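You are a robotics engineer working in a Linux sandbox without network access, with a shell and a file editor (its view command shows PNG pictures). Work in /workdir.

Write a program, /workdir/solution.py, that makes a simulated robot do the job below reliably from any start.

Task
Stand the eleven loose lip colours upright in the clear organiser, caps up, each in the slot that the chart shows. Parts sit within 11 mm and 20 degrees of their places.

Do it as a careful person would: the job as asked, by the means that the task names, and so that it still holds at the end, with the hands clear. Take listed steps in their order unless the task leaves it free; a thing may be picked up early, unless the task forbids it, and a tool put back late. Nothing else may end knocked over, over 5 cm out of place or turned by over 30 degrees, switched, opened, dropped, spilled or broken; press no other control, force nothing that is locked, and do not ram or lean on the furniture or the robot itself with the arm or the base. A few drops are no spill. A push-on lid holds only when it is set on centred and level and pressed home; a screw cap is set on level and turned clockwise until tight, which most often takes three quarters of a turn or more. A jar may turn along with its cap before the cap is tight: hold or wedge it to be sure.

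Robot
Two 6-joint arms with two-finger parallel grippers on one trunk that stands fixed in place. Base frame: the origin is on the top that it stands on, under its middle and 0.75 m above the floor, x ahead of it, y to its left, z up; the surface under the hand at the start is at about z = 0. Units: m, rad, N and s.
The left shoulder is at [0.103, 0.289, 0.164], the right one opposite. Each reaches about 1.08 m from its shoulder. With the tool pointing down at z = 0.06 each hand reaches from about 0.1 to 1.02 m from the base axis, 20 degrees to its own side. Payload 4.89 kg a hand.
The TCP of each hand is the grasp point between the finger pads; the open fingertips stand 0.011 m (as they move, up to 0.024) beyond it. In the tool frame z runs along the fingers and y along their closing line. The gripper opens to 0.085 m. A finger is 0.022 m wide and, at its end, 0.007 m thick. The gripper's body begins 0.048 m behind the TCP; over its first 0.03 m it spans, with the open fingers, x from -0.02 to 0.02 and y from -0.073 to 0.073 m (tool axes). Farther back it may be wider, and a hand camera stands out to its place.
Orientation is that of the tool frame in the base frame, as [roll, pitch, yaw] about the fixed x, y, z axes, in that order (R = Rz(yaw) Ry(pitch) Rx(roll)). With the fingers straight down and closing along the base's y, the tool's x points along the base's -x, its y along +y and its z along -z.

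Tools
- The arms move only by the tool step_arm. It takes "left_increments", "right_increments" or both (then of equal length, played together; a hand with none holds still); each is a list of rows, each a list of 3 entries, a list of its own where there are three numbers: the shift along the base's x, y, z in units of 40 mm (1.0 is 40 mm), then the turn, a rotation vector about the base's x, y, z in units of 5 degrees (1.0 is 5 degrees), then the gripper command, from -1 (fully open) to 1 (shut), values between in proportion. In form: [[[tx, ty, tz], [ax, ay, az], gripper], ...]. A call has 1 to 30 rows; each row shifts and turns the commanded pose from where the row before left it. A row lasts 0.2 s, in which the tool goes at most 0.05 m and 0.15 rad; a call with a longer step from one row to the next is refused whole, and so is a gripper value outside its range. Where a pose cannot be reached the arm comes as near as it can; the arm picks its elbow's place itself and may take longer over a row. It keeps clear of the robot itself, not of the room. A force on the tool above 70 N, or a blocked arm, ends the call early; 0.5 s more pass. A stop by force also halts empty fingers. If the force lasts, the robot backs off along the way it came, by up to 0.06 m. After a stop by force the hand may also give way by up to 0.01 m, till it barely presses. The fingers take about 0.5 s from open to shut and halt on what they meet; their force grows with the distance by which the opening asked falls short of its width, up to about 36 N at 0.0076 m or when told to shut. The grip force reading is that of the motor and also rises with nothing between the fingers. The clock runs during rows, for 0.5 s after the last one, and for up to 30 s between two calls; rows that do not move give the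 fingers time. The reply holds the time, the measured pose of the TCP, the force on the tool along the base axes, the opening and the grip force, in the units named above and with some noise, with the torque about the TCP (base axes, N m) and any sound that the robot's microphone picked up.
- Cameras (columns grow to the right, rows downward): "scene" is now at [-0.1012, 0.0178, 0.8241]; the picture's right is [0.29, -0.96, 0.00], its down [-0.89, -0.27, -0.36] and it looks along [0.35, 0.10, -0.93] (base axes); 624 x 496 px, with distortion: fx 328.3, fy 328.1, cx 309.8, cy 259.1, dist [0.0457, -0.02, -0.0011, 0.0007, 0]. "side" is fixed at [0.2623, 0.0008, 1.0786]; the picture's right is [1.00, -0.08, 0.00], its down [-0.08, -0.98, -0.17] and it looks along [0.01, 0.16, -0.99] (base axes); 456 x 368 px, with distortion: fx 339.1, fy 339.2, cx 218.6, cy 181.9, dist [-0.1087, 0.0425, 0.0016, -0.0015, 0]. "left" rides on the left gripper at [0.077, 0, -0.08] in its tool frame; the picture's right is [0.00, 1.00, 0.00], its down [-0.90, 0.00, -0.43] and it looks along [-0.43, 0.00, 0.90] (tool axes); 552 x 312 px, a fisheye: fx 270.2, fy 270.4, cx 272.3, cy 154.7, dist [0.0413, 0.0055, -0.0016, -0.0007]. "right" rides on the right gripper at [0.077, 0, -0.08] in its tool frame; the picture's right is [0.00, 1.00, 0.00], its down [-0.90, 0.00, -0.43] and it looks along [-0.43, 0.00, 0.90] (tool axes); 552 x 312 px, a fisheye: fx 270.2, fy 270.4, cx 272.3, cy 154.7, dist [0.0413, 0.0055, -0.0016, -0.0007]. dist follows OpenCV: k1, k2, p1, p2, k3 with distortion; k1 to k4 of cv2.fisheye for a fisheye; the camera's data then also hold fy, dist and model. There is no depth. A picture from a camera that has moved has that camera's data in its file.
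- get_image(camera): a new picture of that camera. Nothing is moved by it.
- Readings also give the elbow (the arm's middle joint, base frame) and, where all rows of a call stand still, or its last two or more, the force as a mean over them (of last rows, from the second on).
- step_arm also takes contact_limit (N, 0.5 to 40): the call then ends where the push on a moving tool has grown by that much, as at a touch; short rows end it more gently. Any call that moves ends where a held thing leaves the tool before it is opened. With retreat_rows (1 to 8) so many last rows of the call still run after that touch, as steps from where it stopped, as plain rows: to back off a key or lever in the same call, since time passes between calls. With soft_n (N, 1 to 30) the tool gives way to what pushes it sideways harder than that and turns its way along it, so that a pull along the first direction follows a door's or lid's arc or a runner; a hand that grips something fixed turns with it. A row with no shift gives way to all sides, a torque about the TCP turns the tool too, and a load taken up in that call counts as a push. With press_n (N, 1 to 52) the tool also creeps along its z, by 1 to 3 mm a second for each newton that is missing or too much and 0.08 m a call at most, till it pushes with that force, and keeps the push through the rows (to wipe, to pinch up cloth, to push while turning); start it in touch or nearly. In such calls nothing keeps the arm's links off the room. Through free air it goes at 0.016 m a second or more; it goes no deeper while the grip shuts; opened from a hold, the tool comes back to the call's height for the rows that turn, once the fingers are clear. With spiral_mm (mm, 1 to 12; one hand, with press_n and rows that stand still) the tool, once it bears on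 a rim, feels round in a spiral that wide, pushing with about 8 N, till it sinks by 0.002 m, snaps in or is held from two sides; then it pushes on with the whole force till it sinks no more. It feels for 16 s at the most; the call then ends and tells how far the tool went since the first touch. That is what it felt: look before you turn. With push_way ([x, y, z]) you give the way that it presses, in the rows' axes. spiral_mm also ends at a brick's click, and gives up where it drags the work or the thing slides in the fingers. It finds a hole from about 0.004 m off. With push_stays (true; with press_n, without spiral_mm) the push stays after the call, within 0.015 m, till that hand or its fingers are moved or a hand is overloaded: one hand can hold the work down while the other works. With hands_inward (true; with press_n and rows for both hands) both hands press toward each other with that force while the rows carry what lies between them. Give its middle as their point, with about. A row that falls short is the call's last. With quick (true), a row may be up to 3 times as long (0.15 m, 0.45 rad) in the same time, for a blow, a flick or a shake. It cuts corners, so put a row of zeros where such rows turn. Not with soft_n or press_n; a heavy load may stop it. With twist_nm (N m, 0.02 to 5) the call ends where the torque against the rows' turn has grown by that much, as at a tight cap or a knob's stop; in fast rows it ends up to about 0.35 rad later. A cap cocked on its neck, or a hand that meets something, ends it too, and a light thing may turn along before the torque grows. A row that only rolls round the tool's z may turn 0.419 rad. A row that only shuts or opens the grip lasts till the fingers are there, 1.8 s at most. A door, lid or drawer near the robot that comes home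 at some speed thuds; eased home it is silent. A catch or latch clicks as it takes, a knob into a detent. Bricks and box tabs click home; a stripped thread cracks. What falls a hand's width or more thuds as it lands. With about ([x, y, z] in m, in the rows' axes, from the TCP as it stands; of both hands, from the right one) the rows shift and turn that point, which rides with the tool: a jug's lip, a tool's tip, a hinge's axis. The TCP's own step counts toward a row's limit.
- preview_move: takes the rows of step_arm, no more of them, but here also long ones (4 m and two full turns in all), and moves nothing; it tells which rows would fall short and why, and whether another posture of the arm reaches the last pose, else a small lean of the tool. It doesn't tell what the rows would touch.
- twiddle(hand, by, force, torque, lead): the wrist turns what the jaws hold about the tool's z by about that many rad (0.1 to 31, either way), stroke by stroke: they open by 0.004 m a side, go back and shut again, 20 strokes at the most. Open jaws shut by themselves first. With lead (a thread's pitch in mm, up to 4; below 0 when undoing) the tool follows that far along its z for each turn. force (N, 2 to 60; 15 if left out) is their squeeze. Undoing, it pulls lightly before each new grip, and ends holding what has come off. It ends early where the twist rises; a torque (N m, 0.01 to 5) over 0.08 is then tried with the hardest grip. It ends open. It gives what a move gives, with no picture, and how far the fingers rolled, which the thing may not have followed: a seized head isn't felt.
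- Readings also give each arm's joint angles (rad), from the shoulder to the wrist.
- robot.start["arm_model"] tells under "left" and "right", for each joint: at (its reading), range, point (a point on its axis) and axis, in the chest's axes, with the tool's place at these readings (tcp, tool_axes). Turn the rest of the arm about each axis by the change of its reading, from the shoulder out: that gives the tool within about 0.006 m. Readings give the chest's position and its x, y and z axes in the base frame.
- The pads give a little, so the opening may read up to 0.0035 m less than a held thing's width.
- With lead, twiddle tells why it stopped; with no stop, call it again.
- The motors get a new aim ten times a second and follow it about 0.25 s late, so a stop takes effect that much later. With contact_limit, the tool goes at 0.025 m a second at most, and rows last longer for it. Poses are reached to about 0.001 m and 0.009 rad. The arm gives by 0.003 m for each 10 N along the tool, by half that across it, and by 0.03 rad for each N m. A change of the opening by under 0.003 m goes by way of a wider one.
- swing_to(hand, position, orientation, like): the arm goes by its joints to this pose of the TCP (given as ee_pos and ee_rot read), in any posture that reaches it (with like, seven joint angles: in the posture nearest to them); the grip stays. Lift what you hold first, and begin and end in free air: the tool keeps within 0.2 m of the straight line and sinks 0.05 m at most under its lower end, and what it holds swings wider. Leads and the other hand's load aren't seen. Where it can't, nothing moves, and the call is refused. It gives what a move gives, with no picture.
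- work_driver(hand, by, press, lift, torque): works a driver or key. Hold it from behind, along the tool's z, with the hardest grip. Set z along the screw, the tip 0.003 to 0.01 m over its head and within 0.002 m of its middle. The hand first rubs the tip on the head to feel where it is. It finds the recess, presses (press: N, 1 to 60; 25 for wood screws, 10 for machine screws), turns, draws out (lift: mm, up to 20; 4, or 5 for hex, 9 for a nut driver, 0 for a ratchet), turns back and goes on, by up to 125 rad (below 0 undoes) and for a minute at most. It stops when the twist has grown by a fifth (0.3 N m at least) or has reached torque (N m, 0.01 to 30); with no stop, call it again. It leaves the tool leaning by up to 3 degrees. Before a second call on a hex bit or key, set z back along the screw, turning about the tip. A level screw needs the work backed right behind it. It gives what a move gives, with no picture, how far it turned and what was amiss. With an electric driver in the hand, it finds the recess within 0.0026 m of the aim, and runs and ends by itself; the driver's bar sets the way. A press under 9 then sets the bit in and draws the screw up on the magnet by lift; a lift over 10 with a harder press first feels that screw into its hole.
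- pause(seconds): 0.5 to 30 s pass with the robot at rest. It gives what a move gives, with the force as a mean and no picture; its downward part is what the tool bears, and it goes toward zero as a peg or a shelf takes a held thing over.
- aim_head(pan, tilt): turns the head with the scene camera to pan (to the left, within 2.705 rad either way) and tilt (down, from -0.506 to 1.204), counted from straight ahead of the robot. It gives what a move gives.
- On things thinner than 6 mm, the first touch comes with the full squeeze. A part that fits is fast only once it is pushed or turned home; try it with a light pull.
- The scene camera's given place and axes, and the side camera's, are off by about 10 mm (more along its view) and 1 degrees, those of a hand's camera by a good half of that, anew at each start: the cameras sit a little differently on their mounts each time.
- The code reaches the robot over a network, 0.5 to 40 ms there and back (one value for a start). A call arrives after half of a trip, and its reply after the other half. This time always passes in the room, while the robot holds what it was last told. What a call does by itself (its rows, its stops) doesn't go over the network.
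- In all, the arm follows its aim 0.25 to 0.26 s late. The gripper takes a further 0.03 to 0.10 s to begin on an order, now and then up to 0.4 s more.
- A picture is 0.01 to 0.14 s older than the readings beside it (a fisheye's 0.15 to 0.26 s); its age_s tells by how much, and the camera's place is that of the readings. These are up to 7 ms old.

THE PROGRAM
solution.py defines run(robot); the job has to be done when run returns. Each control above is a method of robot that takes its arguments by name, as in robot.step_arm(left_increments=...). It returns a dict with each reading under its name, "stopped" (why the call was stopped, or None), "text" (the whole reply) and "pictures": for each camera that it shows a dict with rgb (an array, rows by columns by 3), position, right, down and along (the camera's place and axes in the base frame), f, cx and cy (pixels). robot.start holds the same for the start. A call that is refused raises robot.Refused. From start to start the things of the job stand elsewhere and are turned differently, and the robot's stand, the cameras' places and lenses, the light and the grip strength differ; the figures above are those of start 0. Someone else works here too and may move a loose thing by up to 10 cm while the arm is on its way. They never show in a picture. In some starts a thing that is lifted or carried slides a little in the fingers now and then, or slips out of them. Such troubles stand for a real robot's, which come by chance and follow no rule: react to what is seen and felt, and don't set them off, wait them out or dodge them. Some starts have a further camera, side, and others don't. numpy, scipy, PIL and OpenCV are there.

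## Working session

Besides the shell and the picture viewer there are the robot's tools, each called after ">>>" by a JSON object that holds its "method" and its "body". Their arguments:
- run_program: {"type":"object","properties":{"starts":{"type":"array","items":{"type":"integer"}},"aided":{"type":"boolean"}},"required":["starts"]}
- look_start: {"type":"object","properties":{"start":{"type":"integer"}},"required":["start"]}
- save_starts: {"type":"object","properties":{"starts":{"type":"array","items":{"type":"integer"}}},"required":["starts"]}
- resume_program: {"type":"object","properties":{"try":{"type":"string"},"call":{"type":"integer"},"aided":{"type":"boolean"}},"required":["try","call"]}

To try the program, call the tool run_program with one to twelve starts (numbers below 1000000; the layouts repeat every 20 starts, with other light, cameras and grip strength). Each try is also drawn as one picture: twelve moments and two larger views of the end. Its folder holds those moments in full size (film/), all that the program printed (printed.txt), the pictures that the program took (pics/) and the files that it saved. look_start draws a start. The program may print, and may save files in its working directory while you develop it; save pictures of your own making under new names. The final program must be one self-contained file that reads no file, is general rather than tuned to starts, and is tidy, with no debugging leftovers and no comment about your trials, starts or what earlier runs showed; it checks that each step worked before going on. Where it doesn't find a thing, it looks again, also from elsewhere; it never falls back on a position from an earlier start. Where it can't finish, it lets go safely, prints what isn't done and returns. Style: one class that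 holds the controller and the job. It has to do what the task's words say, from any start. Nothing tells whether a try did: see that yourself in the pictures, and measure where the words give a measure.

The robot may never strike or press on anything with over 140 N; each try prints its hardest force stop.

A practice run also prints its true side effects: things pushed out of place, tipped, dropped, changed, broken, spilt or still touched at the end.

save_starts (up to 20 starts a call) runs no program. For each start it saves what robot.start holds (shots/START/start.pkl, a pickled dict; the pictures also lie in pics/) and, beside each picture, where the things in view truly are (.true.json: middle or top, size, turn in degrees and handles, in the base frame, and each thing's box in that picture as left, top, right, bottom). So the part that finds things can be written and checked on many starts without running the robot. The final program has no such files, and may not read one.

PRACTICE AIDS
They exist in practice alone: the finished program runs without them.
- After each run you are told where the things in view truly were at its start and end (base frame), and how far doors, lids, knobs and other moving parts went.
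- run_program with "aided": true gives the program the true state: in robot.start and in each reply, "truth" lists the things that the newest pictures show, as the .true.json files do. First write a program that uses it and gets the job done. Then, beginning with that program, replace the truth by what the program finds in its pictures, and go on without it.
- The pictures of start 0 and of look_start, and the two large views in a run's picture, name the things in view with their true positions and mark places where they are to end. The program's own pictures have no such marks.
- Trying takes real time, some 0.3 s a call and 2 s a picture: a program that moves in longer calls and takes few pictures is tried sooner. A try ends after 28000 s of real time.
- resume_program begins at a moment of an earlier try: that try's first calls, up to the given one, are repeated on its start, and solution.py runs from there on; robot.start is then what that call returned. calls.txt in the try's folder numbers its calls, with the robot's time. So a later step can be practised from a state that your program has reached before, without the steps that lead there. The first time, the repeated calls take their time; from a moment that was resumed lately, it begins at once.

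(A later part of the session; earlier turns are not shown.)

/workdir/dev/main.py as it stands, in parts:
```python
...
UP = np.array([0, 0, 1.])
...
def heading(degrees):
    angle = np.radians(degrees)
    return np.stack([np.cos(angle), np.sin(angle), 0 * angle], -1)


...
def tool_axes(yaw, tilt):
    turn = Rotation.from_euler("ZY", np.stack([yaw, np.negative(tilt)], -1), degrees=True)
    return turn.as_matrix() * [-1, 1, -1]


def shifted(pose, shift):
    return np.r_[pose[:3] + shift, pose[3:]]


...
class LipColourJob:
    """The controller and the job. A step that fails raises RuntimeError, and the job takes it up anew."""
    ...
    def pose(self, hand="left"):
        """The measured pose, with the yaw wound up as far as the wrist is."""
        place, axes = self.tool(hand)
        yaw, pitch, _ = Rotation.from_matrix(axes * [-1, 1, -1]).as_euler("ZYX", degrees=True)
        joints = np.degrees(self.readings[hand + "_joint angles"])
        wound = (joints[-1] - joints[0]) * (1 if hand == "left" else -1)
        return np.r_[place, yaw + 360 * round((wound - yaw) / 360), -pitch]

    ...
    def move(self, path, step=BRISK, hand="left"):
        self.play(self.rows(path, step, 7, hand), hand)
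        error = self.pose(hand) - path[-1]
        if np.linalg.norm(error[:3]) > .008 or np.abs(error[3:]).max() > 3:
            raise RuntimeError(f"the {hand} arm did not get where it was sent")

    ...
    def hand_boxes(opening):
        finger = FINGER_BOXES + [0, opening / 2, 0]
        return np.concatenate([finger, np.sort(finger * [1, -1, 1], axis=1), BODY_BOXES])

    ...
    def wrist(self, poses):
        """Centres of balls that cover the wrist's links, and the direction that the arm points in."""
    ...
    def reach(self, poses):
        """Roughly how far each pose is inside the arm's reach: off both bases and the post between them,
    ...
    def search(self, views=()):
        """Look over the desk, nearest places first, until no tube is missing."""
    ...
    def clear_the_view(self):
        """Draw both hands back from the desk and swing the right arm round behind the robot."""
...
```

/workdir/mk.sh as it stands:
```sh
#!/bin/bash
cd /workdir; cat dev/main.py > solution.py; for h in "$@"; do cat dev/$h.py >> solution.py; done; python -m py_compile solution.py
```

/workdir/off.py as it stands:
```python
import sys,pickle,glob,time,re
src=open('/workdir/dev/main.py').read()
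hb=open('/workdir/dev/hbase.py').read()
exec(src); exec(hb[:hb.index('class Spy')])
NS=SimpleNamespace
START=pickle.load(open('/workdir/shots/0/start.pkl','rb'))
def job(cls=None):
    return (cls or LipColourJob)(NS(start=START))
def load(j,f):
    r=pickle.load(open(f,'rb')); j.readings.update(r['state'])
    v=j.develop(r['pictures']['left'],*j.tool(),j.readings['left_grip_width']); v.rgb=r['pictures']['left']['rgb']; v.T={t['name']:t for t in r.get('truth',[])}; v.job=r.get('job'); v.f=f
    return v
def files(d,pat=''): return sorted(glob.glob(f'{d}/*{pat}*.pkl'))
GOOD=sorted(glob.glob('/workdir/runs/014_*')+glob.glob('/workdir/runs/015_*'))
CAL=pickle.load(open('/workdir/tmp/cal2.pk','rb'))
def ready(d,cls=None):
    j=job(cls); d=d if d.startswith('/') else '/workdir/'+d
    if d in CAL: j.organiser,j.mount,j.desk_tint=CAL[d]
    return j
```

```bash
cd /workdir && grep -v '^   preview' runs/017_start1/log.txt | head -70 | cut -c1-260; grep preview runs/017_start1/log.txt | cut -c1-200 | sort | uniq -c | sort -rn | head; head -100 runs/017_start1/calls.txt | tail -30 | cut -c1-200
```

```text
  15.9   22 look 1 take_stock [0.278, 0.173, 0.23, 0.023, -12.204]
  18.8   29 look 2 take_stock [0.281, -0.029, 0.23, -0.034, -12.204]
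  21.8   34 look 3 take_stock [0.278, -0.23, 0.23, -0.091, -11.631]
  36.3   62 look 4 locate_organiser [0.322, -0.06, 0.192, 0.091, -4.985]
  41.3   72 look 5 locate_organiser [0.284, -0.026, 0.141, -49.881, 28.018]
  45.1   79 look 6 locate_organiser [0.242, -0.06, 0.127, 0.034, 41.883]
  49.0   86 look 7 locate_organiser [0.284, -0.098, 0.141, 49.881, 27.903]
  49.0   91 organiser 1.00 [ 0.2861 -0.0654  0.5739  0.    ] [-3.7  1.  -7.7] [-0.79 -0.19 -0.28]
  58.2  103 look 8 read_chart [0.286, 0.094, 0.331, 0.32, 48.186]
  58.2  110 chart 0.61 [ 0.4404  0.1186  0.     -0.0019] None
  68.4  124 look 9 take_stock [0.313, 0.155, 0.206, -0.023, -4.985]
  68.4  152 order ['red', 'yellow', 'pale', 'black', 'lilac', 'grey', 'rose', 'mauve', 'coral', 'nude', 'cherry']
  68.4  152     red and white lipstick (0, 5) [-1.6  2.3  0. ]
  68.4  152     yellow gloss (0, 2) [-83.  -10.3   0. ]
  68.4  152     pale pink gloss (0, 1) [-0. -2.  0.]
  68.4  152     black lipstick (0, 0) [-0.2  2.   0. ]
  68.4  152     lilac gloss (1, 5) [1.2 0.8 1. ]
  68.4  152     grey gloss (1, 4) [-0.3 -0.   0.5]
  68.4  152     rose gloss (1, 3) [-0.3  1.2 -0.5]
  68.4  152     mauve gloss (1, 2) [ 1.   0.2 -0.5]
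  68.4  152     coral gloss (1, 1) [ 0.4 -0.8  0. ]
  68.4  152     nude gloss (1, 0) [ 0.1 -0.2 -0.5]
  68.4  152     cherry gloss (0, 4) [ 0.3  1.2 -0.5]
  98.7  183 look 10 close_views [0.249, 0.125, 0.117, 39.969, 44.691]
 102.1  190 look 11 close_views [0.237, 0.161, 0.119, 0.034, 45.206]
 102.1  192 inspect red and white lipstick (array([0.295, 0.159, 0.   ]), array([0., 0., 1.])) err foot [-0.9 -0.8  0. ] top [-0.9 -0.8 -0. ]
 102.1  192 take red and white lipstick 9
 108.8  201   took True [0.278, 0.156, 0.074, 10.061, 45.206] w 0.0212
 113.2  213 look 12 insert [0.245, -0.121, 0.109, -30.172, 44.92]
 113.2  213   hold before err foot [-0.6  0.5 -0.5] top [-0.4  0.1 -0.5]
 113.2  213   hold after None err foot [-0.6  0.5 -0.5] top [-0.4  0.1 -0.5]
   stop stopped in row 3 (left hand): the force on the tool changed by as much as was asked; the commanded pose now li []
 123.3  232   lowered [0.285, -0.122, 0.078, -29.828, 45.206] foot off [0.7 0.1 0.2] axis [0.002 0.003 1.   ] F [-0.2, -0.6, -0.5]
 128.0  241 look 13 insert [0.254, -0.105, 0.113, -29.828, 45.092]
 128.0  241   placed red and white lipstick err foot [-1.4 -0.7  0. ] top [-1.4 -0.7  0. ]
 133.6  250 look 14 close_views [0.235, 0.293, 0.077, 7.654, -39.821]
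 133.6  251 inspect yellow gloss (array([0.202, 0.286, 0.011]), array([-0.99, -0.14,  0.  ])) err foot [0.1 0.4 0. ] top [0.1 0.6 0. ]
 133.6  251 take yellow gloss 0
 133.6  251   took False [0.235, 0.293, 0.077, 7.654, -39.821] w 0.0338
 133.6  251 take yellow gloss 6
 139.6  260 TROUBLE the fingers did not get hold of the yellow gloss
 142.3  267 look 15 close_views [0.236, 0.29, 0.077, 7.712, -40.107]
 142.3  268 inspect yellow gloss (array([0.202, 0.286, 0.011]), array([-0.99, -0.12,  0.  ])) err foot [ 0.2 -0.2  0. ] top [0.1 1.  0. ]
 142.3  268 take yellow gloss 0
 142.3  268   took False [0.236, 0.29, 0.077, 7.712, -40.107] w 0.0338
 142.3  268 take yellow gloss 6
 147.8  278   took True [0.168, 0.281, 0.027, 7.597, -40.107] w 0.0216
   stop stopped in row 2 (left hand): the force on the tool passed its limit at 70 N (the readings are from after the  []
 150.4  286 TROUBLE the left arm did not get where it was sent
 150.4  292    no route [0.336, 0.218, 0.057, -90.0, -40.109]
 150.4  296    no route [0.309, 0.168, 0.057, -105.0, -40.109]
 150.4  301    no route [0.334, 0.218, 0.057, -105.0, -40.109]
 150.4  305    no route [0.309, 0.218, 0.057, -105.0, -40.109]
 150.4  310    no route [0.262, 0.219, 0.057, -125.0, -40.109]
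 150.4  314    no route [0.356, 0.218, 0.057, -90.0, -40.109]
 150.4  318    no route [0.334, 0.168, 0.057, -105.0, -40.109]
 150.4  322    no route [0.354, 0.218, 0.057, -105.0, -40.109]
 150.4  326    no route [0.336, 0.218, 0.057, -90.0, -40.109]
 150.4  330    no route [0.309, 0.168, 0.057, -105.0, -40.109]
 150.4  335    no route [0.334, 0.218, 0.057, -105.0, -40.109]
 150.4  339    no route [0.309, 0.218, 0.057, -105.0, -40.109]
 150.4  343    no route [0.262, 0.219, 0.057, -125.0, -40.109]
 150.4  347    no route [0.356, 0.218, 0.057, -90.0, -40.109]
 150.4  351    no route [0.334, 0.168, 0.057, -105.0, -40.109]
 150.4  355    no route [0.354, 0.218, 0.057, -105.0, -40.109]
 150.4  360    no route [0.336, 0.218, 0.057, -90.0, -40.109]
 150.4  364    no route [0.309, 0.168, 0.057, -105.0, -40.109]
 150.4  368    no route [0.334, 0.218, 0.057, -105.0, -40.109]
 150.4  373    no route [0.309, 0.218, 0.057, -105.0, -40.109]
 150.4  378    no route [0.262, 0.219, 0.057, -125.0, -40.109]
    380    preview left hand would fall short: row 1, 2 (row 1: the arm would meet the robot's body; short by 0.015 m and 0.052 rad; another posture of the arm reaches t
    304    preview left hand would fall short: row 1, 2, 3 (row 1: the arm would meet the robot's body; short by 0.029 m and 0.052 rad; another posture of the arm reache
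    304    preview left hand would fall short: row 1, 2 (row 1: the arm would meet the robot's body; short by 0.059 m and 0.052 rad; another posture of the arm reaches t
    228    preview left hand would fall short: row 1, 2, 3 (row 1: the arm would meet the robot's body; short by 0.015 m and 0.052 rad; another posture of the arm reache
      1  150.4 1665 end; previews 1233
      1    preview left hand would fall short: row 1, 2, 3 (row 1: the arm would meet the robot's body; short by 0.009 m and 0.0 rad; another posture of the arm reaches 
      1    preview left hand would fall short: row 1, 2 (row 1: the arm would meet the robot's body; short by 0.009 m and 0.0 rad; another posture of the arm reaches the
71 134.6 s preview_move
72 135.9 s step_arm
73 137.3 s step_arm
74 138.4 s step_arm
75 139.6 s step_arm
76 139.9 s preview_move
77 141.3 s step_arm
78 142.3 s pause
79 142.3 s get_image
80 143.2 s preview_move
81 144.6 s step_arm
82 145.9 s step_arm
83 146.9 s step_arm
84 147.8 s step_arm
85 148.3 s preview_move
86 148.4 s preview_move
87 148.7 s preview_move
88 149.5 s step_arm
89 150.4 s step_arm
90 150.9 s preview_move
91 151.0 s preview_move
92 151.3 s preview_move
93 151.5 s preview_move
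94 151.6 s preview_move
95 151.7 s preview_move
96 152.0 s preview_move
97 152.2 s preview_move
98 152.3 s preview_move
99 152.5 s preview_move
100 152.7 s preview_move
```

View /workdir/runs/017_start1/film.png

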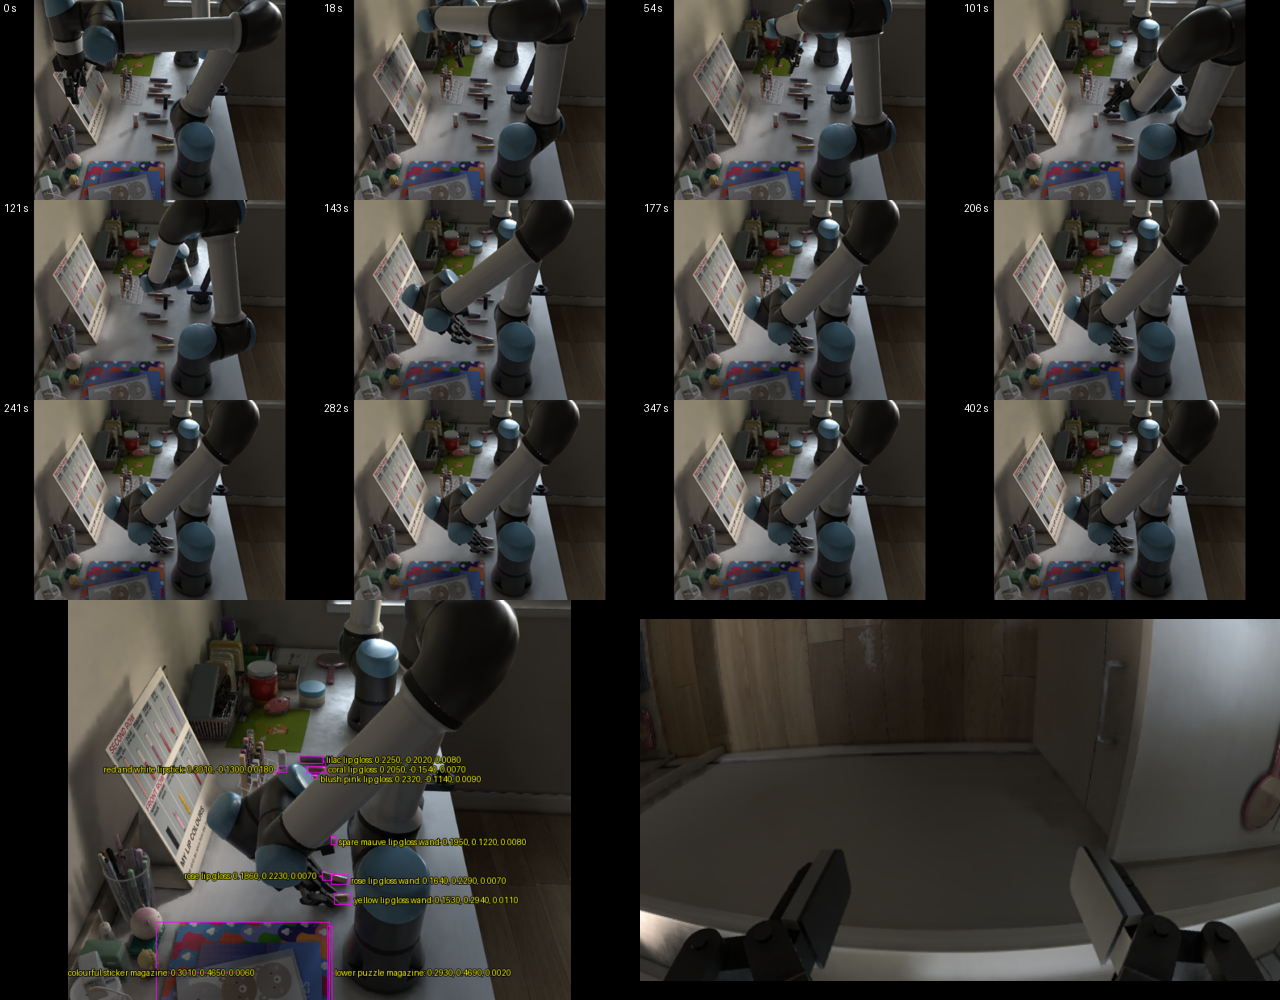

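```bash
cd /workdir && ls runs/017_start1 | head -40; cat > dev/hx.py <<'EOF'
def run(robot):
    import pickle
    print(robot.start['text'][:1500])
    r=robot.preview_move(left_increments=[[[0,0,.5],[0,0,0],1]]*6); print(r['text'])
    r=robot.step_arm(left_increments=[[[0,0,0],[0,0,0],1]]); print(r['text'])
EOF
./mk.sh hx
```

```text
001_x_take_stock.pkl
002_x_take_stock.pkl
003_x_take_stock.pkl
004_x_locate_organiser.pkl
005_x_locate_organiser.pkl
006_x_locate_organiser.pkl
007_x_locate_organiser.pkl
008_x_read_chart.pkl
009_x_take_stock.pkl
010_red_close_views.pkl
011_red_close_views.pkl
012_red_insert.pkl
013_red_insert.pkl
014_yellow_close_views.pkl
015_yellow_close_views.pkl
calls.txt
film
film.png
log.txt
pics
printed.txt
solution.py
```

>>> {"method": "resume_program", "body": {"try": "017_start1", "call": 88}}

```text
start 1: the program ran to its end; ended at 150 s after 2 calls; force stops 0; side effects: gloss yellow is still touched; gloss yellow/cap is still touched; picture: runs/018_start1/film.png
truly, at the start (base frame, m): slim nude lip gloss middle [0.222, -0.071, 0.007], turned -90.0 degrees; coral lip gloss middle [0.205, -0.154, 0.007], turned -89.0 degrees; spare mauve lip gloss middle [0.219, 0.124, 0.008], turned -85.0 degrees; rose lip gloss middle [0.186, 0.223, 0.007], turned -106.0 degrees; grey lip gloss middle [0.265, 0.084, 0.008], turned -92.0 degrees; lilac lip gloss middle [0.225, -0.202, 0.008], turned -95.0 degrees; black lipstick middle [0.169, 0.028, 0.014], turned 179.0 degrees; blush pink lip gloss middle [0.232, -0.114, 0.009], turned -92.0 degrees; yellow lip gloss middle [0.173, 0.282, 0.011], turned -82.0 degrees; spare cherry lip gloss middle [0.192, -0.027, 0.008], turned -94.0 degrees; red and white lipstick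 middle [0.296, 0.16, 0.015], turned -29.0 degrees; grey-blue click pen button middle [0.548, 0.376, 0.168], slid to -0.0 (shut 0.0, open 0.005); white and lime pen button middle [0.564, 0.363, 0.166], slid to -0.0 (shut 0.0, open 0.005); mint pen cap middle [0.516, 0.371, 0.13], turned -59.0 degrees; green-capped pen cap middle [0.502, 0.342, 0.123], turned -59.0 degrees; grey-capped pen cap middle [0.507, 0.326, 0.119], turned -59.0 degrees
truly, at the end (base frame, m): slim nude lip gloss middle [0.222, -0.071, 0.007], turned -90.0 degrees; coral lip gloss middle [0.205, -0.154, 0.007], turned -89.0 degrees; spare mauve lip gloss middle [0.219, 0.124, 0.008], turned -85.0 degrees; rose lip gloss middle [0.186, 0.223, 0.007], turned -106.0 degrees; grey lip gloss middle [0.265, 0.084, 0.008], turned -92.0 degrees; lilac lip gloss middle [0.225, -0.202, 0.008], turned -95.0 degrees; black lipstick middle [0.169, 0.028, 0.014], turned 179.0 degrees; blush pink lip gloss middle [0.232, -0.114, 0.009], turned -92.0 degrees; yellow lip gloss middle [0.172, 0.282, 0.017], turned -82.0 degrees; spare cherry lip gloss middle [0.192, -0.027, 0.008], turned -94.0 degrees; red and white lipstick middle [0.301, -0.13, 0.018], turned -69.0 degrees; yellow lip gloss wand middle [0.151, 0.279, 0.017], turned -82.0 degrees; rose lip gloss wand middle [0.164, 0.229, 0.007], turned -106.0 degrees; spare mauve lip gloss wand middle [0.195, 0.122, 0.008], turned -85.0 degrees; grey lip gloss wand middle [0.232, 0.085, 0.008], turned -92.0 degrees; lower puzzle magazine middle [0.293, 0.469, 0.002], turned -87.0 degrees
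truly, parts that move: grey-blue click pen button slides from 0 (shut) to 5 (open) mm: -0 at the start, -0 to -0 on the way, -0 at the end; white and lime pen button slides from 0 (shut) to 5 (open) mm: -0 at the start, -0 to -0 on the way, -0 at the end
clock: 148.9
left_ee_pos: [0.1671, 0.2812, 0.0323]
left_ee_rot: [3.135, -0.698, -3.009]
left_contact_force: [-0.9, -0.3, -0.6]
left_moment: [-0.03, -0.01, 0.0]
left_grip_width: 0.0217
left_finger_force: 29.5
left_joint angles: [-0.054, -0.175, 0.0, 2.62, 1.747, 1.527, 0.059]
left_elbow: [-0.0153, 0.4109, 0.5807]
left hand out of reach, approached as far as the arm can: row 1 (row 1: the arm would meet the robot's body; short by 0.024 m and 0.0 rad)
right_ee_pos: [-0.3805, -0.7008, 0.2977]
right_ee_rot: [3.142, -0.004, 1.571]
right_contact_force: [0.0, -0.6, -0.7]
right_moment: [-0.03, 0.01, -0.01]
right_grip_width: 0.0853
right_finger_force: 0.1
right_joint angles: [-2.831, 0.038, 0.0, 1.656, 1.693, 1.574, -1.262]
right_elbow: [0.0462, -0.431, 0.5889]
left joints allow a turn about the tool's z of: [2.967, -2.967]
chest position: [0.0001, 0.0001, 0.1639]
chest axes: [[1.0, 0.0, 0.0], [0.0, 1.0, 0.0], [0.0, 0.0, 1.0]]
left hand would fall short: row 1, 2 (row 1: the arm would meet the robot's body; short by 0.019 m and 0.0 rad; no clear posture reaches the last pose from here; it does with the tool turned by [0.122, 0.209, -0.122] rad about the base axes)
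clock: 149.7
left_ee_pos: [0.1671, 0.2812, 0.0322]
left_ee_rot: [3.135, -0.698, -3.009]
left_contact_force: [-0.2, 0.4, -0.2]
left_mean force: [-0.27, -0.12, -0.53]
left_moment: [0.01, -0.01, 0.01]
left_grip_width: 0.0217
left_finger_force: 30.0
left_joint angles: [-0.054, -0.175, 0.0, 2.62, 1.747, 1.527, 0.059]
left_elbow: [-0.0122, 0.4098, 0.5792]
right_ee_pos: [-0.3805, -0.7008, 0.2977]
right_ee_rot: [3.142, -0.004, 1.571]
right_contact_force: [-0.9, -0.1, 0.6]
right_mean force: [-0.06, 0.01, 0.08]
right_moment: [-0.01, 0.01, 0.03]
right_grip_width: 0.0853
right_finger_force: 0.1
right_joint angles: [-2.831, 0.038, 0.0, 1.656, 1.693, 1.574, -1.262]
right_elbow: [0.0462, -0.431, 0.5889]
left joints allow a turn about the tool's z of: [2.967, -2.967]
chest position: [0.0001, 0.0001, 0.1639]
chest axes: [[1.0, 0.0, 0.0], [0.0, 1.0, 0.0], [0.0, 0.0, 1.0]]
```

```bash
cd /workdir; cat > dev/hreach.py <<'EOF'
def run(robot):
    import pickle,re
    j=LipColourJob(robot); j.clear_the_view(); j.opening['left']=.034
    j.move([np.array([.34,.24,.2,0,-20])])
    rng=np.random.default_rng(0); out=[]
    for k in range(220):
        if rng.random()<.6: yaw,tilt=rng.uniform(-70,60),rng.uniform(-58,10)
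        else: yaw,tilt=rng.uniform(-200,-100),rng.uniform(-10,45)
        y,z=rng.uniform(.17,.36),rng.choice([.026,.04,.055,.08,.12])
        a=np.array([.34,y,z,yaw,tilt]); ps=list(np.linspace(j.pose(),a,6))[1:]+[shifted(a,[-.01*i,0,0]) for i in range(1,26)]
        rows=j.rows(ps,1,400)
        rows=[r for r in rows if np.abs(r[0]).max()+np.abs(r[1]).max()>1e-9]
        t=robot.preview_move(left_increments=rows)['text']; out.append((np.array(ps),t))
    pickle.dump(out,open('reach2.pk','wb'))
EOF
./mk.sh hreach; ls shots; ls shots/1 shots/1/pics; python - <<'EOF'
import pickle
s=pickle.load(open('/workdir/shots/0/start.pkl','rb'))
print(s['arm_model']['left'])
EOF
```

```text
0
1
10
11
12
13
14
15
16
17
18
19
2
3
4
5
6
7
8
9
shots/1:
pics
start.pkl

shots/1/pics:
000_left.json
000_left.png
000_left.true.json
000_right.json
000_right.png
000_right.true.json
000_scene.json
000_scene.png
000_scene.true.json
000_side.json
000_side.png
000_side.true.json
{'at': [-0.31765, -0.11606, 0.0, 1.63782, 1.52175, 1.5708, -0.31782], 'range': [[-2.96706, 2.96706], [-1.65806, 1.95477], [0.0, 0.0], [0.03491, 2.86234], [-1.15192, 4.76475], [-2.96706, 2.96706], [-3.05433, 3.05433]], 'point': [[0.06, 0.42, 0.0], [0.1031, 0.2889, 0.0], [0.1031, 0.2889, 0.0], [0.0154, 0.398, 0.4222], [0.3873, 0.5203, 0.4414], [0.427, 0.3996, 0.4414], [0.522, 0.4309, 0.3414]], 'axis': [[0.0, 0.0, -1.0], [-0.3124, 0.9499, 0.0], [0.0, 0.0, 0.0], [-0.3124, 0.9499, 0.0], [0.3124, -0.9499, 0.0], [0.9499, 0.3124, 0.0001], [-0.0001, 0.0001, 1.0]], 'slides': [False, False, False, False, False, False, False], 'tcp': [0.522, 0.4309, 0.1994], 'tool_axes': [[-1.0, 0.0002, -0.0001], [0.0002, 1.0, -0.0001], [0.0001, -0.0001, -1.0]]}
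```

>>> {"method": "run_program", "body": {"starts": [1]}}

```text
start 1: the program ran to its end; ended at 31 s after 224 calls; force stops 0; side effects: none; picture: runs/019_start1/film.png
truly, at the start (base frame, m): slim nude lip gloss middle [0.222, -0.071, 0.007], turned -90.0 degrees; coral lip gloss middle [0.205, -0.154, 0.007], turned -89.0 degrees; spare mauve lip gloss middle [0.219, 0.124, 0.008], turned -85.0 degrees; rose lip gloss middle [0.186, 0.223, 0.007], turned -106.0 degrees; grey lip gloss middle [0.265, 0.084, 0.008], turned -92.0 degrees; lilac lip gloss middle [0.225, -0.202, 0.008], turned -95.0 degrees; black lipstick middle [0.169, 0.028, 0.014], turned 179.0 degrees; blush pink lip gloss middle [0.232, -0.114, 0.009], turned -92.0 degrees; yellow lip gloss middle [0.173, 0.282, 0.011], turned -82.0 degrees; spare cherry lip gloss middle [0.192, -0.027, 0.008], turned -94.0 degrees; red and white lipstick middle [0.296, 0.16, 0.015], turned -29.0 degrees; grey-blue click pen button middle [0.548, 0.376, 0.168], slid to -0.0 (shut 0.0, open 0.005); white and lime pen button middle [0.564, 0.363, 0.166], slid to -0.0 (shut 0.0, open 0.005); mint pen cap middle [0.516, 0.371, 0.13], turned -59.0 degrees; green-capped pen cap middle [0.502, 0.342, 0.123], turned -59.0 degrees; grey-capped pen cap middle [0.507, 0.326, 0.119], turned -59.0 degrees
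truly, at the end (base frame, m): slim nude lip gloss middle [0.222, -0.071, 0.007], turned -90.0 degrees; coral lip gloss middle [0.205, -0.154, 0.007], turned -89.0 degrees; spare mauve lip gloss middle [0.219, 0.124, 0.008], turned -85.0 degrees; rose lip gloss middle [0.186, 0.223, 0.007], turned -106.0 degrees; grey lip gloss middle [0.265, 0.084, 0.008], turned -92.0 degrees; lilac lip gloss middle [0.225, -0.202, 0.008], turned -95.0 degrees; black lipstick middle [0.169, 0.028, 0.014], turned 179.0 degrees; blush pink lip gloss middle [0.232, -0.114, 0.009], turned -92.0 degrees; yellow lip gloss middle [0.173, 0.282, 0.011], turned -82.0 degrees; spare cherry lip gloss middle [0.192, -0.027, 0.008], turned -94.0 degrees; red and white lipstick middle [0.296, 0.16, 0.015], turned -29.0 degrees; red and white lipstick cap middle [0.296, 0.16, 0.052], turned -29.0 degrees; grey-capped pen cap middle [0.507, 0.326, 0.119], turned -59.0 degrees; green-capped pen cap middle [0.502, 0.342, 0.123], turned -59.0 degrees; lilac highlighter pen cap middle [0.52, 0.315, 0.123], turned -58.0 degrees; lip colour chart middle [0.51, 0.118, 0.17], turned -91.0 degrees
truly, parts that move: grey-blue click pen button slides from 0 (shut) to 5 (open) mm: -0 at the start, -0 to -0 on the way, -0 at the end; white and lime pen button slides from 0 (shut) to 5 (open) mm: -0 at the start, -0 to -0 on the way, -0 at the end
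```

```bash
cd /workdir && cat > t2.py <<'EOF'
from off import *
import collections
np.set_printoptions(linewidth=250,precision=3,suppress=True)
D=pickle.load(open('runs/019_start1/reach2.pk','rb'))
j=job()
print(collections.Counter(re.sub(r'[\d.\-]+','#',t[t.find('(row'):])[:70] for p,t in D))
def shoulder(poses):
    c,pointing=j.wrist(poses); side=heading(pointing-90)
    return pointing,side
def dist(poses,boxes):
    pointing,side=shoulder(poses); axes=tool_axes(poses[:,3],poses[:,4]); out=[]
    for off,z,r in [(0,.05,.075),(0,.12,.06),(.04,.163,.06),(.1,.163,.06),(.158,.163,.06),(.138,.23,.05),(.138,.3,.05)]:
        b=j.base+off*side+z*UP
        loc=np.einsum('ni,nij->nj',b-poses[:,:3],axes)
        out.append([np.linalg.norm(np.maximum(np.maximum(lo-loc,loc-hi),0),axis=1)-r for lo,hi in boxes])
    return np.array(out)
R=[]
for ps,t in D:
    m=re.search(r'short: row (\d+)',t); k=int(m.group(1))-1 if m else None
    if k is None or k<6: print('skip',k,ps[4],t[30:120]); continue
    sh=float(re.search(r'short by ([\d.]+)',t).group(1))
    p=ps[k:k+1]; d=dist(p,j.hand_boxes(.034))[...,0]
    R.append((d.min(),j.reach(p)[0],np.unravel_index(d.argmin(),d.shape),p[0],sh,t[t.find(':',30)+2:][:40]))
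for r in sorted(R,key=lambda r:-min(r[0]-.03,r[1]))[:60]: print('%.3f %.3f'%r[:2],[int(x) for x in r[2]],*r[3:])
EOF
python t2.py
```

```text
Counter({"(row #: the arm would meet the robot's body; short by # m and # rad; n": 161, 'h': 38, '(row #: joint # at its end (# is at the shoulder); short by # m and # ': 20, "(row #: the arm would meet the robot's body; short by # m and # rad; a": 1})
skip 4 [   0.34     0.273    0.026 -182.434   37.475] w 5, 6, 7, 8, 9, 10, 11, 12, 13, 14, 15, 16, 17, 18, 19, 20, 21, 22, 23, 24, 25, 26, 27, 2
skip None [  0.34    0.194   0.026 -15.051 -56.074] 
skip None [   0.34     0.186    0.04  -177.284   24.275] 
skip None [   0.34     0.181    0.12  -176.063   38.207] 
skip None [  0.34    0.187   0.04  -17.408 -44.501] 
skip None [  0.34    0.208   0.08  -31.17  -12.304] 
skip 4 [   0.34     0.339    0.12  -185.124   43.495] w 5, 6, 7, 8, 9, 10, 11, 12, 13, 14, 15, 16, 17, 18, 19, 20, 21, 22, 23, 24, 25, 26, 27, 2
skip None [  0.34    0.175   0.12   25.161 -16.223] 
skip None [   0.34     0.225    0.12  -177.413   -3.149] 
skip 4 [   0.34     0.185    0.055 -199.005   10.078] w 5, 6, 7, 8, 9, 10, 11 (row 5: joint 6 at its end (1 is at the shoulder); short by 0.003 
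skip 4 [   0.34     0.349    0.08  -172.615   28.646] w 5, 6, 7, 8, 9, 10, 11, 12, 13, 14, 15, 16, 17, 18, 19, 20, 21, 22, 23, 24, 25, 26, 27, 2
skip 4 [   0.34     0.252    0.026 -194.054   10.942] w 5, 6, 7, 8, 9, 10, 11, 12, 13, 14, 15, 16, 17, 18, 19, 20, 21, 22, 23, 24, 25, 26, 27, 2
skip 4 [   0.34     0.337    0.04  -168.406    0.049] w 5, 6, 7, 8, 9, 10, 11, 12, 13, 14, 15, 16, 17, 18, 19, 20, 21, 22, 23, 24, 25, 26, 27, 2
skip 5 [   0.34     0.297    0.026 -175.285   -2.231] w 6, 7, 8, 9, 10, 11, 12, 13, 14, 15, 16, 17, 18, 19, 20, 21, 22, 23, 24, 25, 26, 27, 28, 
skip None [ 0.34   0.204  0.08  -5.004 -7.401] 
skip 4 [   0.34     0.322    0.055 -181.706   42.966] w 5, 6, 7, 8, 9, 10, 11, 12, 13, 14, 15, 16, 17, 18, 19, 20, 21, 22, 23, 24, 25, 26, 27, 2
skip None [  0.34    0.17    0.055 -55.36  -30.328] 
skip None [  0.34    0.184   0.055 -57.8   -31.386] 
skip None [  0.34    0.193   0.055 -14.914 -18.132] 
skip None [ 0.34   0.237  0.12  35.722  9.797] 
skip None [ 0.34   0.186  0.12  -7.015  3.12 ] 
skip 5 [  0.34    0.346   0.04  -18.756   9.458] w 6, 7, 8, 9, 10, 11, 12, 13, 14, 15, 16, 17, 18, 19, 20, 21, 22, 23, 24, 25, 26, 27, 28, 
skip None [  0.34    0.214   0.055 -11.228 -31.163] 
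skip None [  0.34    0.207   0.04  -14.526 -55.238] 
skip 4 [   0.34     0.245    0.12  -191.332   13.422] w 5, 6, 7, 8, 9, 10, 11, 12, 13, 14, 15, 16, 17, 18, 19, 30 (row 5: joint 6 at its end (1 
skip 4 [   0.34     0.231    0.04  -190.522   -9.731] w 5, 6, 7, 8, 9, 10, 13, 14, 15, 16, 17, 18, 19, 20, 21, 22, 23, 24, 25, 26, 27, 28, 29, 3
skip None [  0.34    0.2     0.12   -8.127 -40.437] 
skip None [   0.34     0.192    0.08  -139.331    0.537] 
skip None [  0.34    0.239   0.12  -31.77  -39.156] 
skip None [ 0.34   0.22   0.12  43.78   6.036] 
skip None [  0.34    0.279   0.08  -46.164 -37.877] 
skip None [   0.34     0.221    0.04  -173.531   37.425] 
skip None [  0.34    0.272   0.026 -54.153 -52.802] 
skip None [  0.34    0.224   0.055 -23.732 -42.85 ] 
skip 4 [   0.34     0.31     0.08  -191.524   22.005] w 5, 6, 7, 8, 9, 10, 11, 12, 13, 14, 15, 16, 17, 18, 19, 20, 21, 22, 23, 24, 25, 26, 27, 2
skip None [   0.34     0.186    0.08  -141.147   -2.818] 
skip None [  0.34    0.242   0.08  -46.23  -29.38 ] 
skip 4 [   0.34     0.323    0.12  -188.289    3.604] w 5, 6, 7, 8, 9, 10, 11, 12, 13, 14, 15, 16, 17, 18, 19, 20, 21, 22, 23, 24, 25, 26, 27, 2
skip None [ 0.34   0.184  0.12  40.693  2.455] 
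skip None [  0.34    0.25    0.04  -38.336 -37.983] 
skip None [  0.34    0.256   0.12  -50.051 -42.655] 
skip None [   0.34     0.173    0.055 -157.127   36.046] 
skip 4 [   0.34     0.317    0.08  -191.031   40.19 ] w 5, 6, 7, 8, 9, 10, 11, 12, 13, 14, 15, 16, 17, 18, 19, 20, 21, 22, 23, 24, 25, 26, 27, 2
skip None [  0.34    0.173   0.026 -43.086 -16.513] 
skip 5 [  0.34    0.333   0.04  -12.921   9.68 ] w 6, 7, 8, 9, 10, 11, 12, 13, 14, 15, 16, 17, 18, 19, 20, 21, 22, 23, 24, 25, 26, 27, 28, 
skip 4 [   0.34     0.314    0.026 -180.608   27.835] w 5, 6, 7, 8, 9, 10, 11, 12, 13, 14, 15, 16, 17, 18, 19, 20, 21, 22, 23, 24, 25, 26, 27, 2
skip None [ 0.34   0.173  0.12  -8.944  9.467] 
skip None [   0.34     0.194    0.12  -178.777   -2.846] 
skip None [  0.34    0.173   0.04  -46.556  -5.437] 
skip None [  0.34    0.206   0.04   11.401 -24.208] 
skip None [  0.34    0.17    0.055 -66.323 -34.893] 
skip 4 [   0.34     0.323    0.055 -190.701    3.315] w 5, 6, 7, 8, 9, 10, 11, 12, 13, 14, 15, 16, 17, 18, 19, 20, 21, 22, 23, 24, 25, 26, 27, 2
skip None [  0.34    0.173   0.08  -12.787 -13.362] 
skip 4 [   0.34     0.333    0.08  -192.045   -4.176] w 5, 6, 7, 8, 9, 10, 11, 12, 13, 14, 15, 16, 17, 18, 19, 20, 21, 22, 23, 24, 25, 26, 27, 2
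skip 4 [   0.34     0.246    0.026 -187.66    27.476] w 5, 6, 7, 8, 9, 10, 11, 12, 13, 14, 15, 16, 17, 30 (row 5: joint 6 at its end (1 is at th
skip None [  0.34    0.179   0.026  17.32  -32.772] 
skip None [  0.34    0.203   0.026 -54.042 -14.35 ] 
0.098 0.010 [4, 7] [   0.12     0.173    0.026 -173.021   -7.746] 0.012 the arm would meet the robot's body; sho
0.095 0.010 [6, 9] [   0.31     0.317    0.026 -142.86    -9.648] 0.006 the arm would meet the robot's body; sho
0.075 0.007 [4, 8] [0.27  0.251 0.04  3.551 9.032] 0.009 the arm would meet the robot's body; sho
0.074 0.007 [3, 8] [  0.27    0.239   0.04  -31.194   8.385] 0.01 the arm would meet the robot's body; sho
0.085 0.005 [3, 6] [   0.25     0.268    0.026 -114.55    -2.696] 0.005 the arm would meet the robot's body; sho
0.082 0.004 [4, 7] [   0.23     0.24     0.026 -152.458   -2.857] 0.009 the arm would meet the robot's body; sho
0.073 0.002 [0, 8] [   0.11     0.208    0.026 -110.527   -7.345] 0.012 the arm would meet the robot's body; sho
0.079 0.002 [3, 6] [   0.19     0.225    0.026 -114.482   -4.124] 0.012 the arm would meet the robot's body; sho
0.087 0.002 [0, 6] [   0.28     0.334    0.026 -103.207   -9.191] 0.012 the arm would meet the robot's body; sho
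0.077 0.002 [3, 7] [  0.29    0.32    0.026 -48.762   2.072] 0.008 the arm would meet the robot's body; sho
0.042 -0.000 [4, 8] [  0.23    0.253   0.04  -17.274   1.105] 0.006 the arm would meet the robot's body; sho
0.065 -0.001 [3, 6] [ 0.17   0.225  0.04  58.919  4.505] 0.009 the arm would meet the robot's body; sho
0.056 -0.001 [4, 8] [ 0.13   0.198  0.04   7.21  -0.316] 0.008 the arm would meet the robot's body; sho
0.070 -0.001 [3, 7] [   0.26     0.298    0.04  -167.202   -0.352] 0.005 the arm would meet the robot's body; sho
0.068 -0.001 [3, 6] [   0.27     0.333    0.055 -118.415   -9.849] 0.009 the arm would meet the robot's body; sho
0.066 -0.002 [3, 6] [   0.26     0.304    0.04  -114.812   -2.359] 0.007 the arm would meet the robot's body; sho
0.066 -0.002 [3, 7] [   0.26     0.298    0.04  -150.343   -1.005] 0.008 the arm would meet the robot's body; sho
0.068 -0.002 [3, 7] [   0.27     0.322    0.026 -152.001    2.781] 0.007 the arm would meet the robot's body; sho
0.027 -0.000 [4, 8] [ 0.2    0.249  0.04  -1.189 -4.567] 0.004 the arm would meet the robot's body; sho
0.053 -0.004 [4, 6] [   0.16     0.206    0.04  -141.013    7.582] 0.004 the arm would meet the robot's body; sho
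0.025 0.000 [3, 8] [  0.24    0.277   0.08  -18.578   3.897] 0.004 the arm would meet the robot's body; sho
0.053 -0.006 [4, 7] [   0.27     0.333    0.026 -123.261    7.966] 0.006 the arm would meet the robot's body; sho
0.053 -0.007 [4, 6] [   0.2      0.215    0.04  -109.889    8.796] 0.012 the arm would meet the robot's body; sho
0.045 -0.007 [4, 6] [   0.13     0.199    0.055 -116.937    4.275] 0.008 the arm would meet the robot's body; sho
0.041 -0.009 [4, 8] [  0.1     0.196   0.026   6.695 -10.657] 0.01 the arm would meet the robot's body; sho
0.021 0.036 [0, 0] [  0.15    0.324   0.055 -10.645 -54.892] 0.005 the arm would meet the robot's body; sho
0.028 -0.009 [3, 5] [   0.2      0.316    0.12  -152.77    40.194] 0.006 the arm would meet the robot's body; sho
0.049 -0.009 [4, 7] [   0.18     0.218    0.026 -142.446   13.354] 0.008 the arm would meet the robot's body; sho
0.030 -0.010 [4, 8] [ 0.18   0.235  0.04  30.33  -9.592] 0.004 the arm would meet the robot's body; sho
0.044 -0.010 [4, 7] [  0.24    0.271   0.026  56.339 -12.362] 0.008 the arm would meet the robot's body; sho
0.044 -0.010 [4, 7] [   0.25     0.314    0.04  -134.98     5.081] 0.007 the arm would meet the robot's body; sho
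0.036 -0.011 [4, 6] [   0.23     0.235    0.04  -111.869   18.089] 0.005 the arm would meet the robot's body; sho
0.048 -0.012 [4, 7] [   0.23     0.25     0.026 -121.881   16.704] 0.006 the arm would meet the robot's body; sho
0.106 -0.013 [0, 6] [   0.25     0.313    0.026 -164.436   40.332] 0.011 joint 6 at its end (1 is at the shoulder
0.017 -0.012 [3, 6] [   0.1      0.237    0.08  -127.424   -5.446] 0.013 the arm would meet the robot's body; sho
0.131 -0.013 [3, 7] [   0.29     0.34     0.04  -159.661   35.117] 0.011 joint 6 at its end (1 is at the shoulder
0.020 -0.013 [3, 6] [ 0.11   0.238  0.08  45.633  5.515] 0.009 the arm would meet the robot's body; sho
0.033 -0.013 [4, 6] [  0.23    0.326   0.055 -61.235  -5.418] 0.005 the arm would meet the robot's body; sho
0.017 0.031 [3, 6] [   0.09     0.203    0.12  -173.53    35.688] 0.004 the arm would meet the robot's body; sho
0.045 -0.014 [3, 7] [   0.22     0.344    0.026 -149.632   31.44 ] 0.008 joint 6 at its end (1 is at the shoulder
0.016 -0.011 [3, 8] [  0.18    0.261   0.04  -45.135  -5.867] 0.008 the arm would meet the robot's body; sho
0.015 0.018 [3, 8] [  0.19    0.282   0.055 -19.652 -15.575] 0.004 the arm would meet the robot's body; sho
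0.015 -0.008 [3, 6] [  0.19    0.322   0.08  -60.418 -11.538] 0.01 the arm would meet the robot's body; sho
0.031 -0.016 [4, 6] [   0.13     0.216    0.055 -143.777    4.238] 0.012 the arm would meet the robot's body; sho
0.014 0.028 [3, 6] [   0.21     0.273    0.12  -139.336   30.122] 0.004 the arm would meet the robot's body; sho
0.013 -0.007 [4, 7] [   0.16     0.206    0.055 -139.834   33.425] 0.004 the arm would meet the robot's body; sho
0.013 -0.005 [3, 7] [   0.11     0.254    0.04  -175.144   41.386] 0.008 the arm would meet the robot's body; sho
0.013 0.062 [5, 8] [  0.17    0.324   0.12    5.239 -44.588] 0.01 the arm would meet the robot's body; sho
0.013 0.008 [4, 8] [  0.2     0.286   0.04    0.947 -16.361] 0.01 the arm would meet the robot's body; sho
0.012 -0.013 [4, 6] [  0.18    0.201   0.055  51.754 -31.638] 0.004 the arm would meet the robot's body; sho
0.025 -0.018 [4, 7] [   0.16     0.219    0.04  -141.502   16.212] 0.009 the arm would meet the robot's body; sho
0.012 -0.004 [3, 6] [  0.18    0.299   0.12  -69.197  -8.961] 0.005 the arm would meet the robot's body; sho
0.024 -0.019 [4, 7] [   0.14     0.212    0.04  -147.383   15.541] 0.011 the arm would meet the robot's body; sho
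0.010 -0.007 [4, 7] [   0.25     0.314    0.08  -105.106   15.302] 0.01 the arm would meet the robot's body; sho
0.013 -0.020 [3, 7] [   0.17     0.283    0.04  -168.4     17.944] 0.01 the arm would meet the robot's body; sho
0.010 0.050 [3, 6] [  0.11    0.335   0.12  -60.437 -53.218] 0.009 the arm would meet the robot's body; sho
0.010 -0.020 [3, 6] [   0.14     0.243    0.08  -144.872   -0.442] 0.006 the arm would meet the robot's body; sho
0.010 0.002 [3, 7] [   0.15     0.266    0.055 -163.325   36.305] 0.008 the arm would meet the robot's body; sho
0.009 0.013 [4, 8] [  0.2     0.298   0.04    5.036 -21.559] 0.009 the arm would meet the robot's body; sho
0.009 -0.007 [3, 6] [  0.21    0.333   0.12  -58.632  -7.873] 0.005 the arm would meet the robot's body; sho
```

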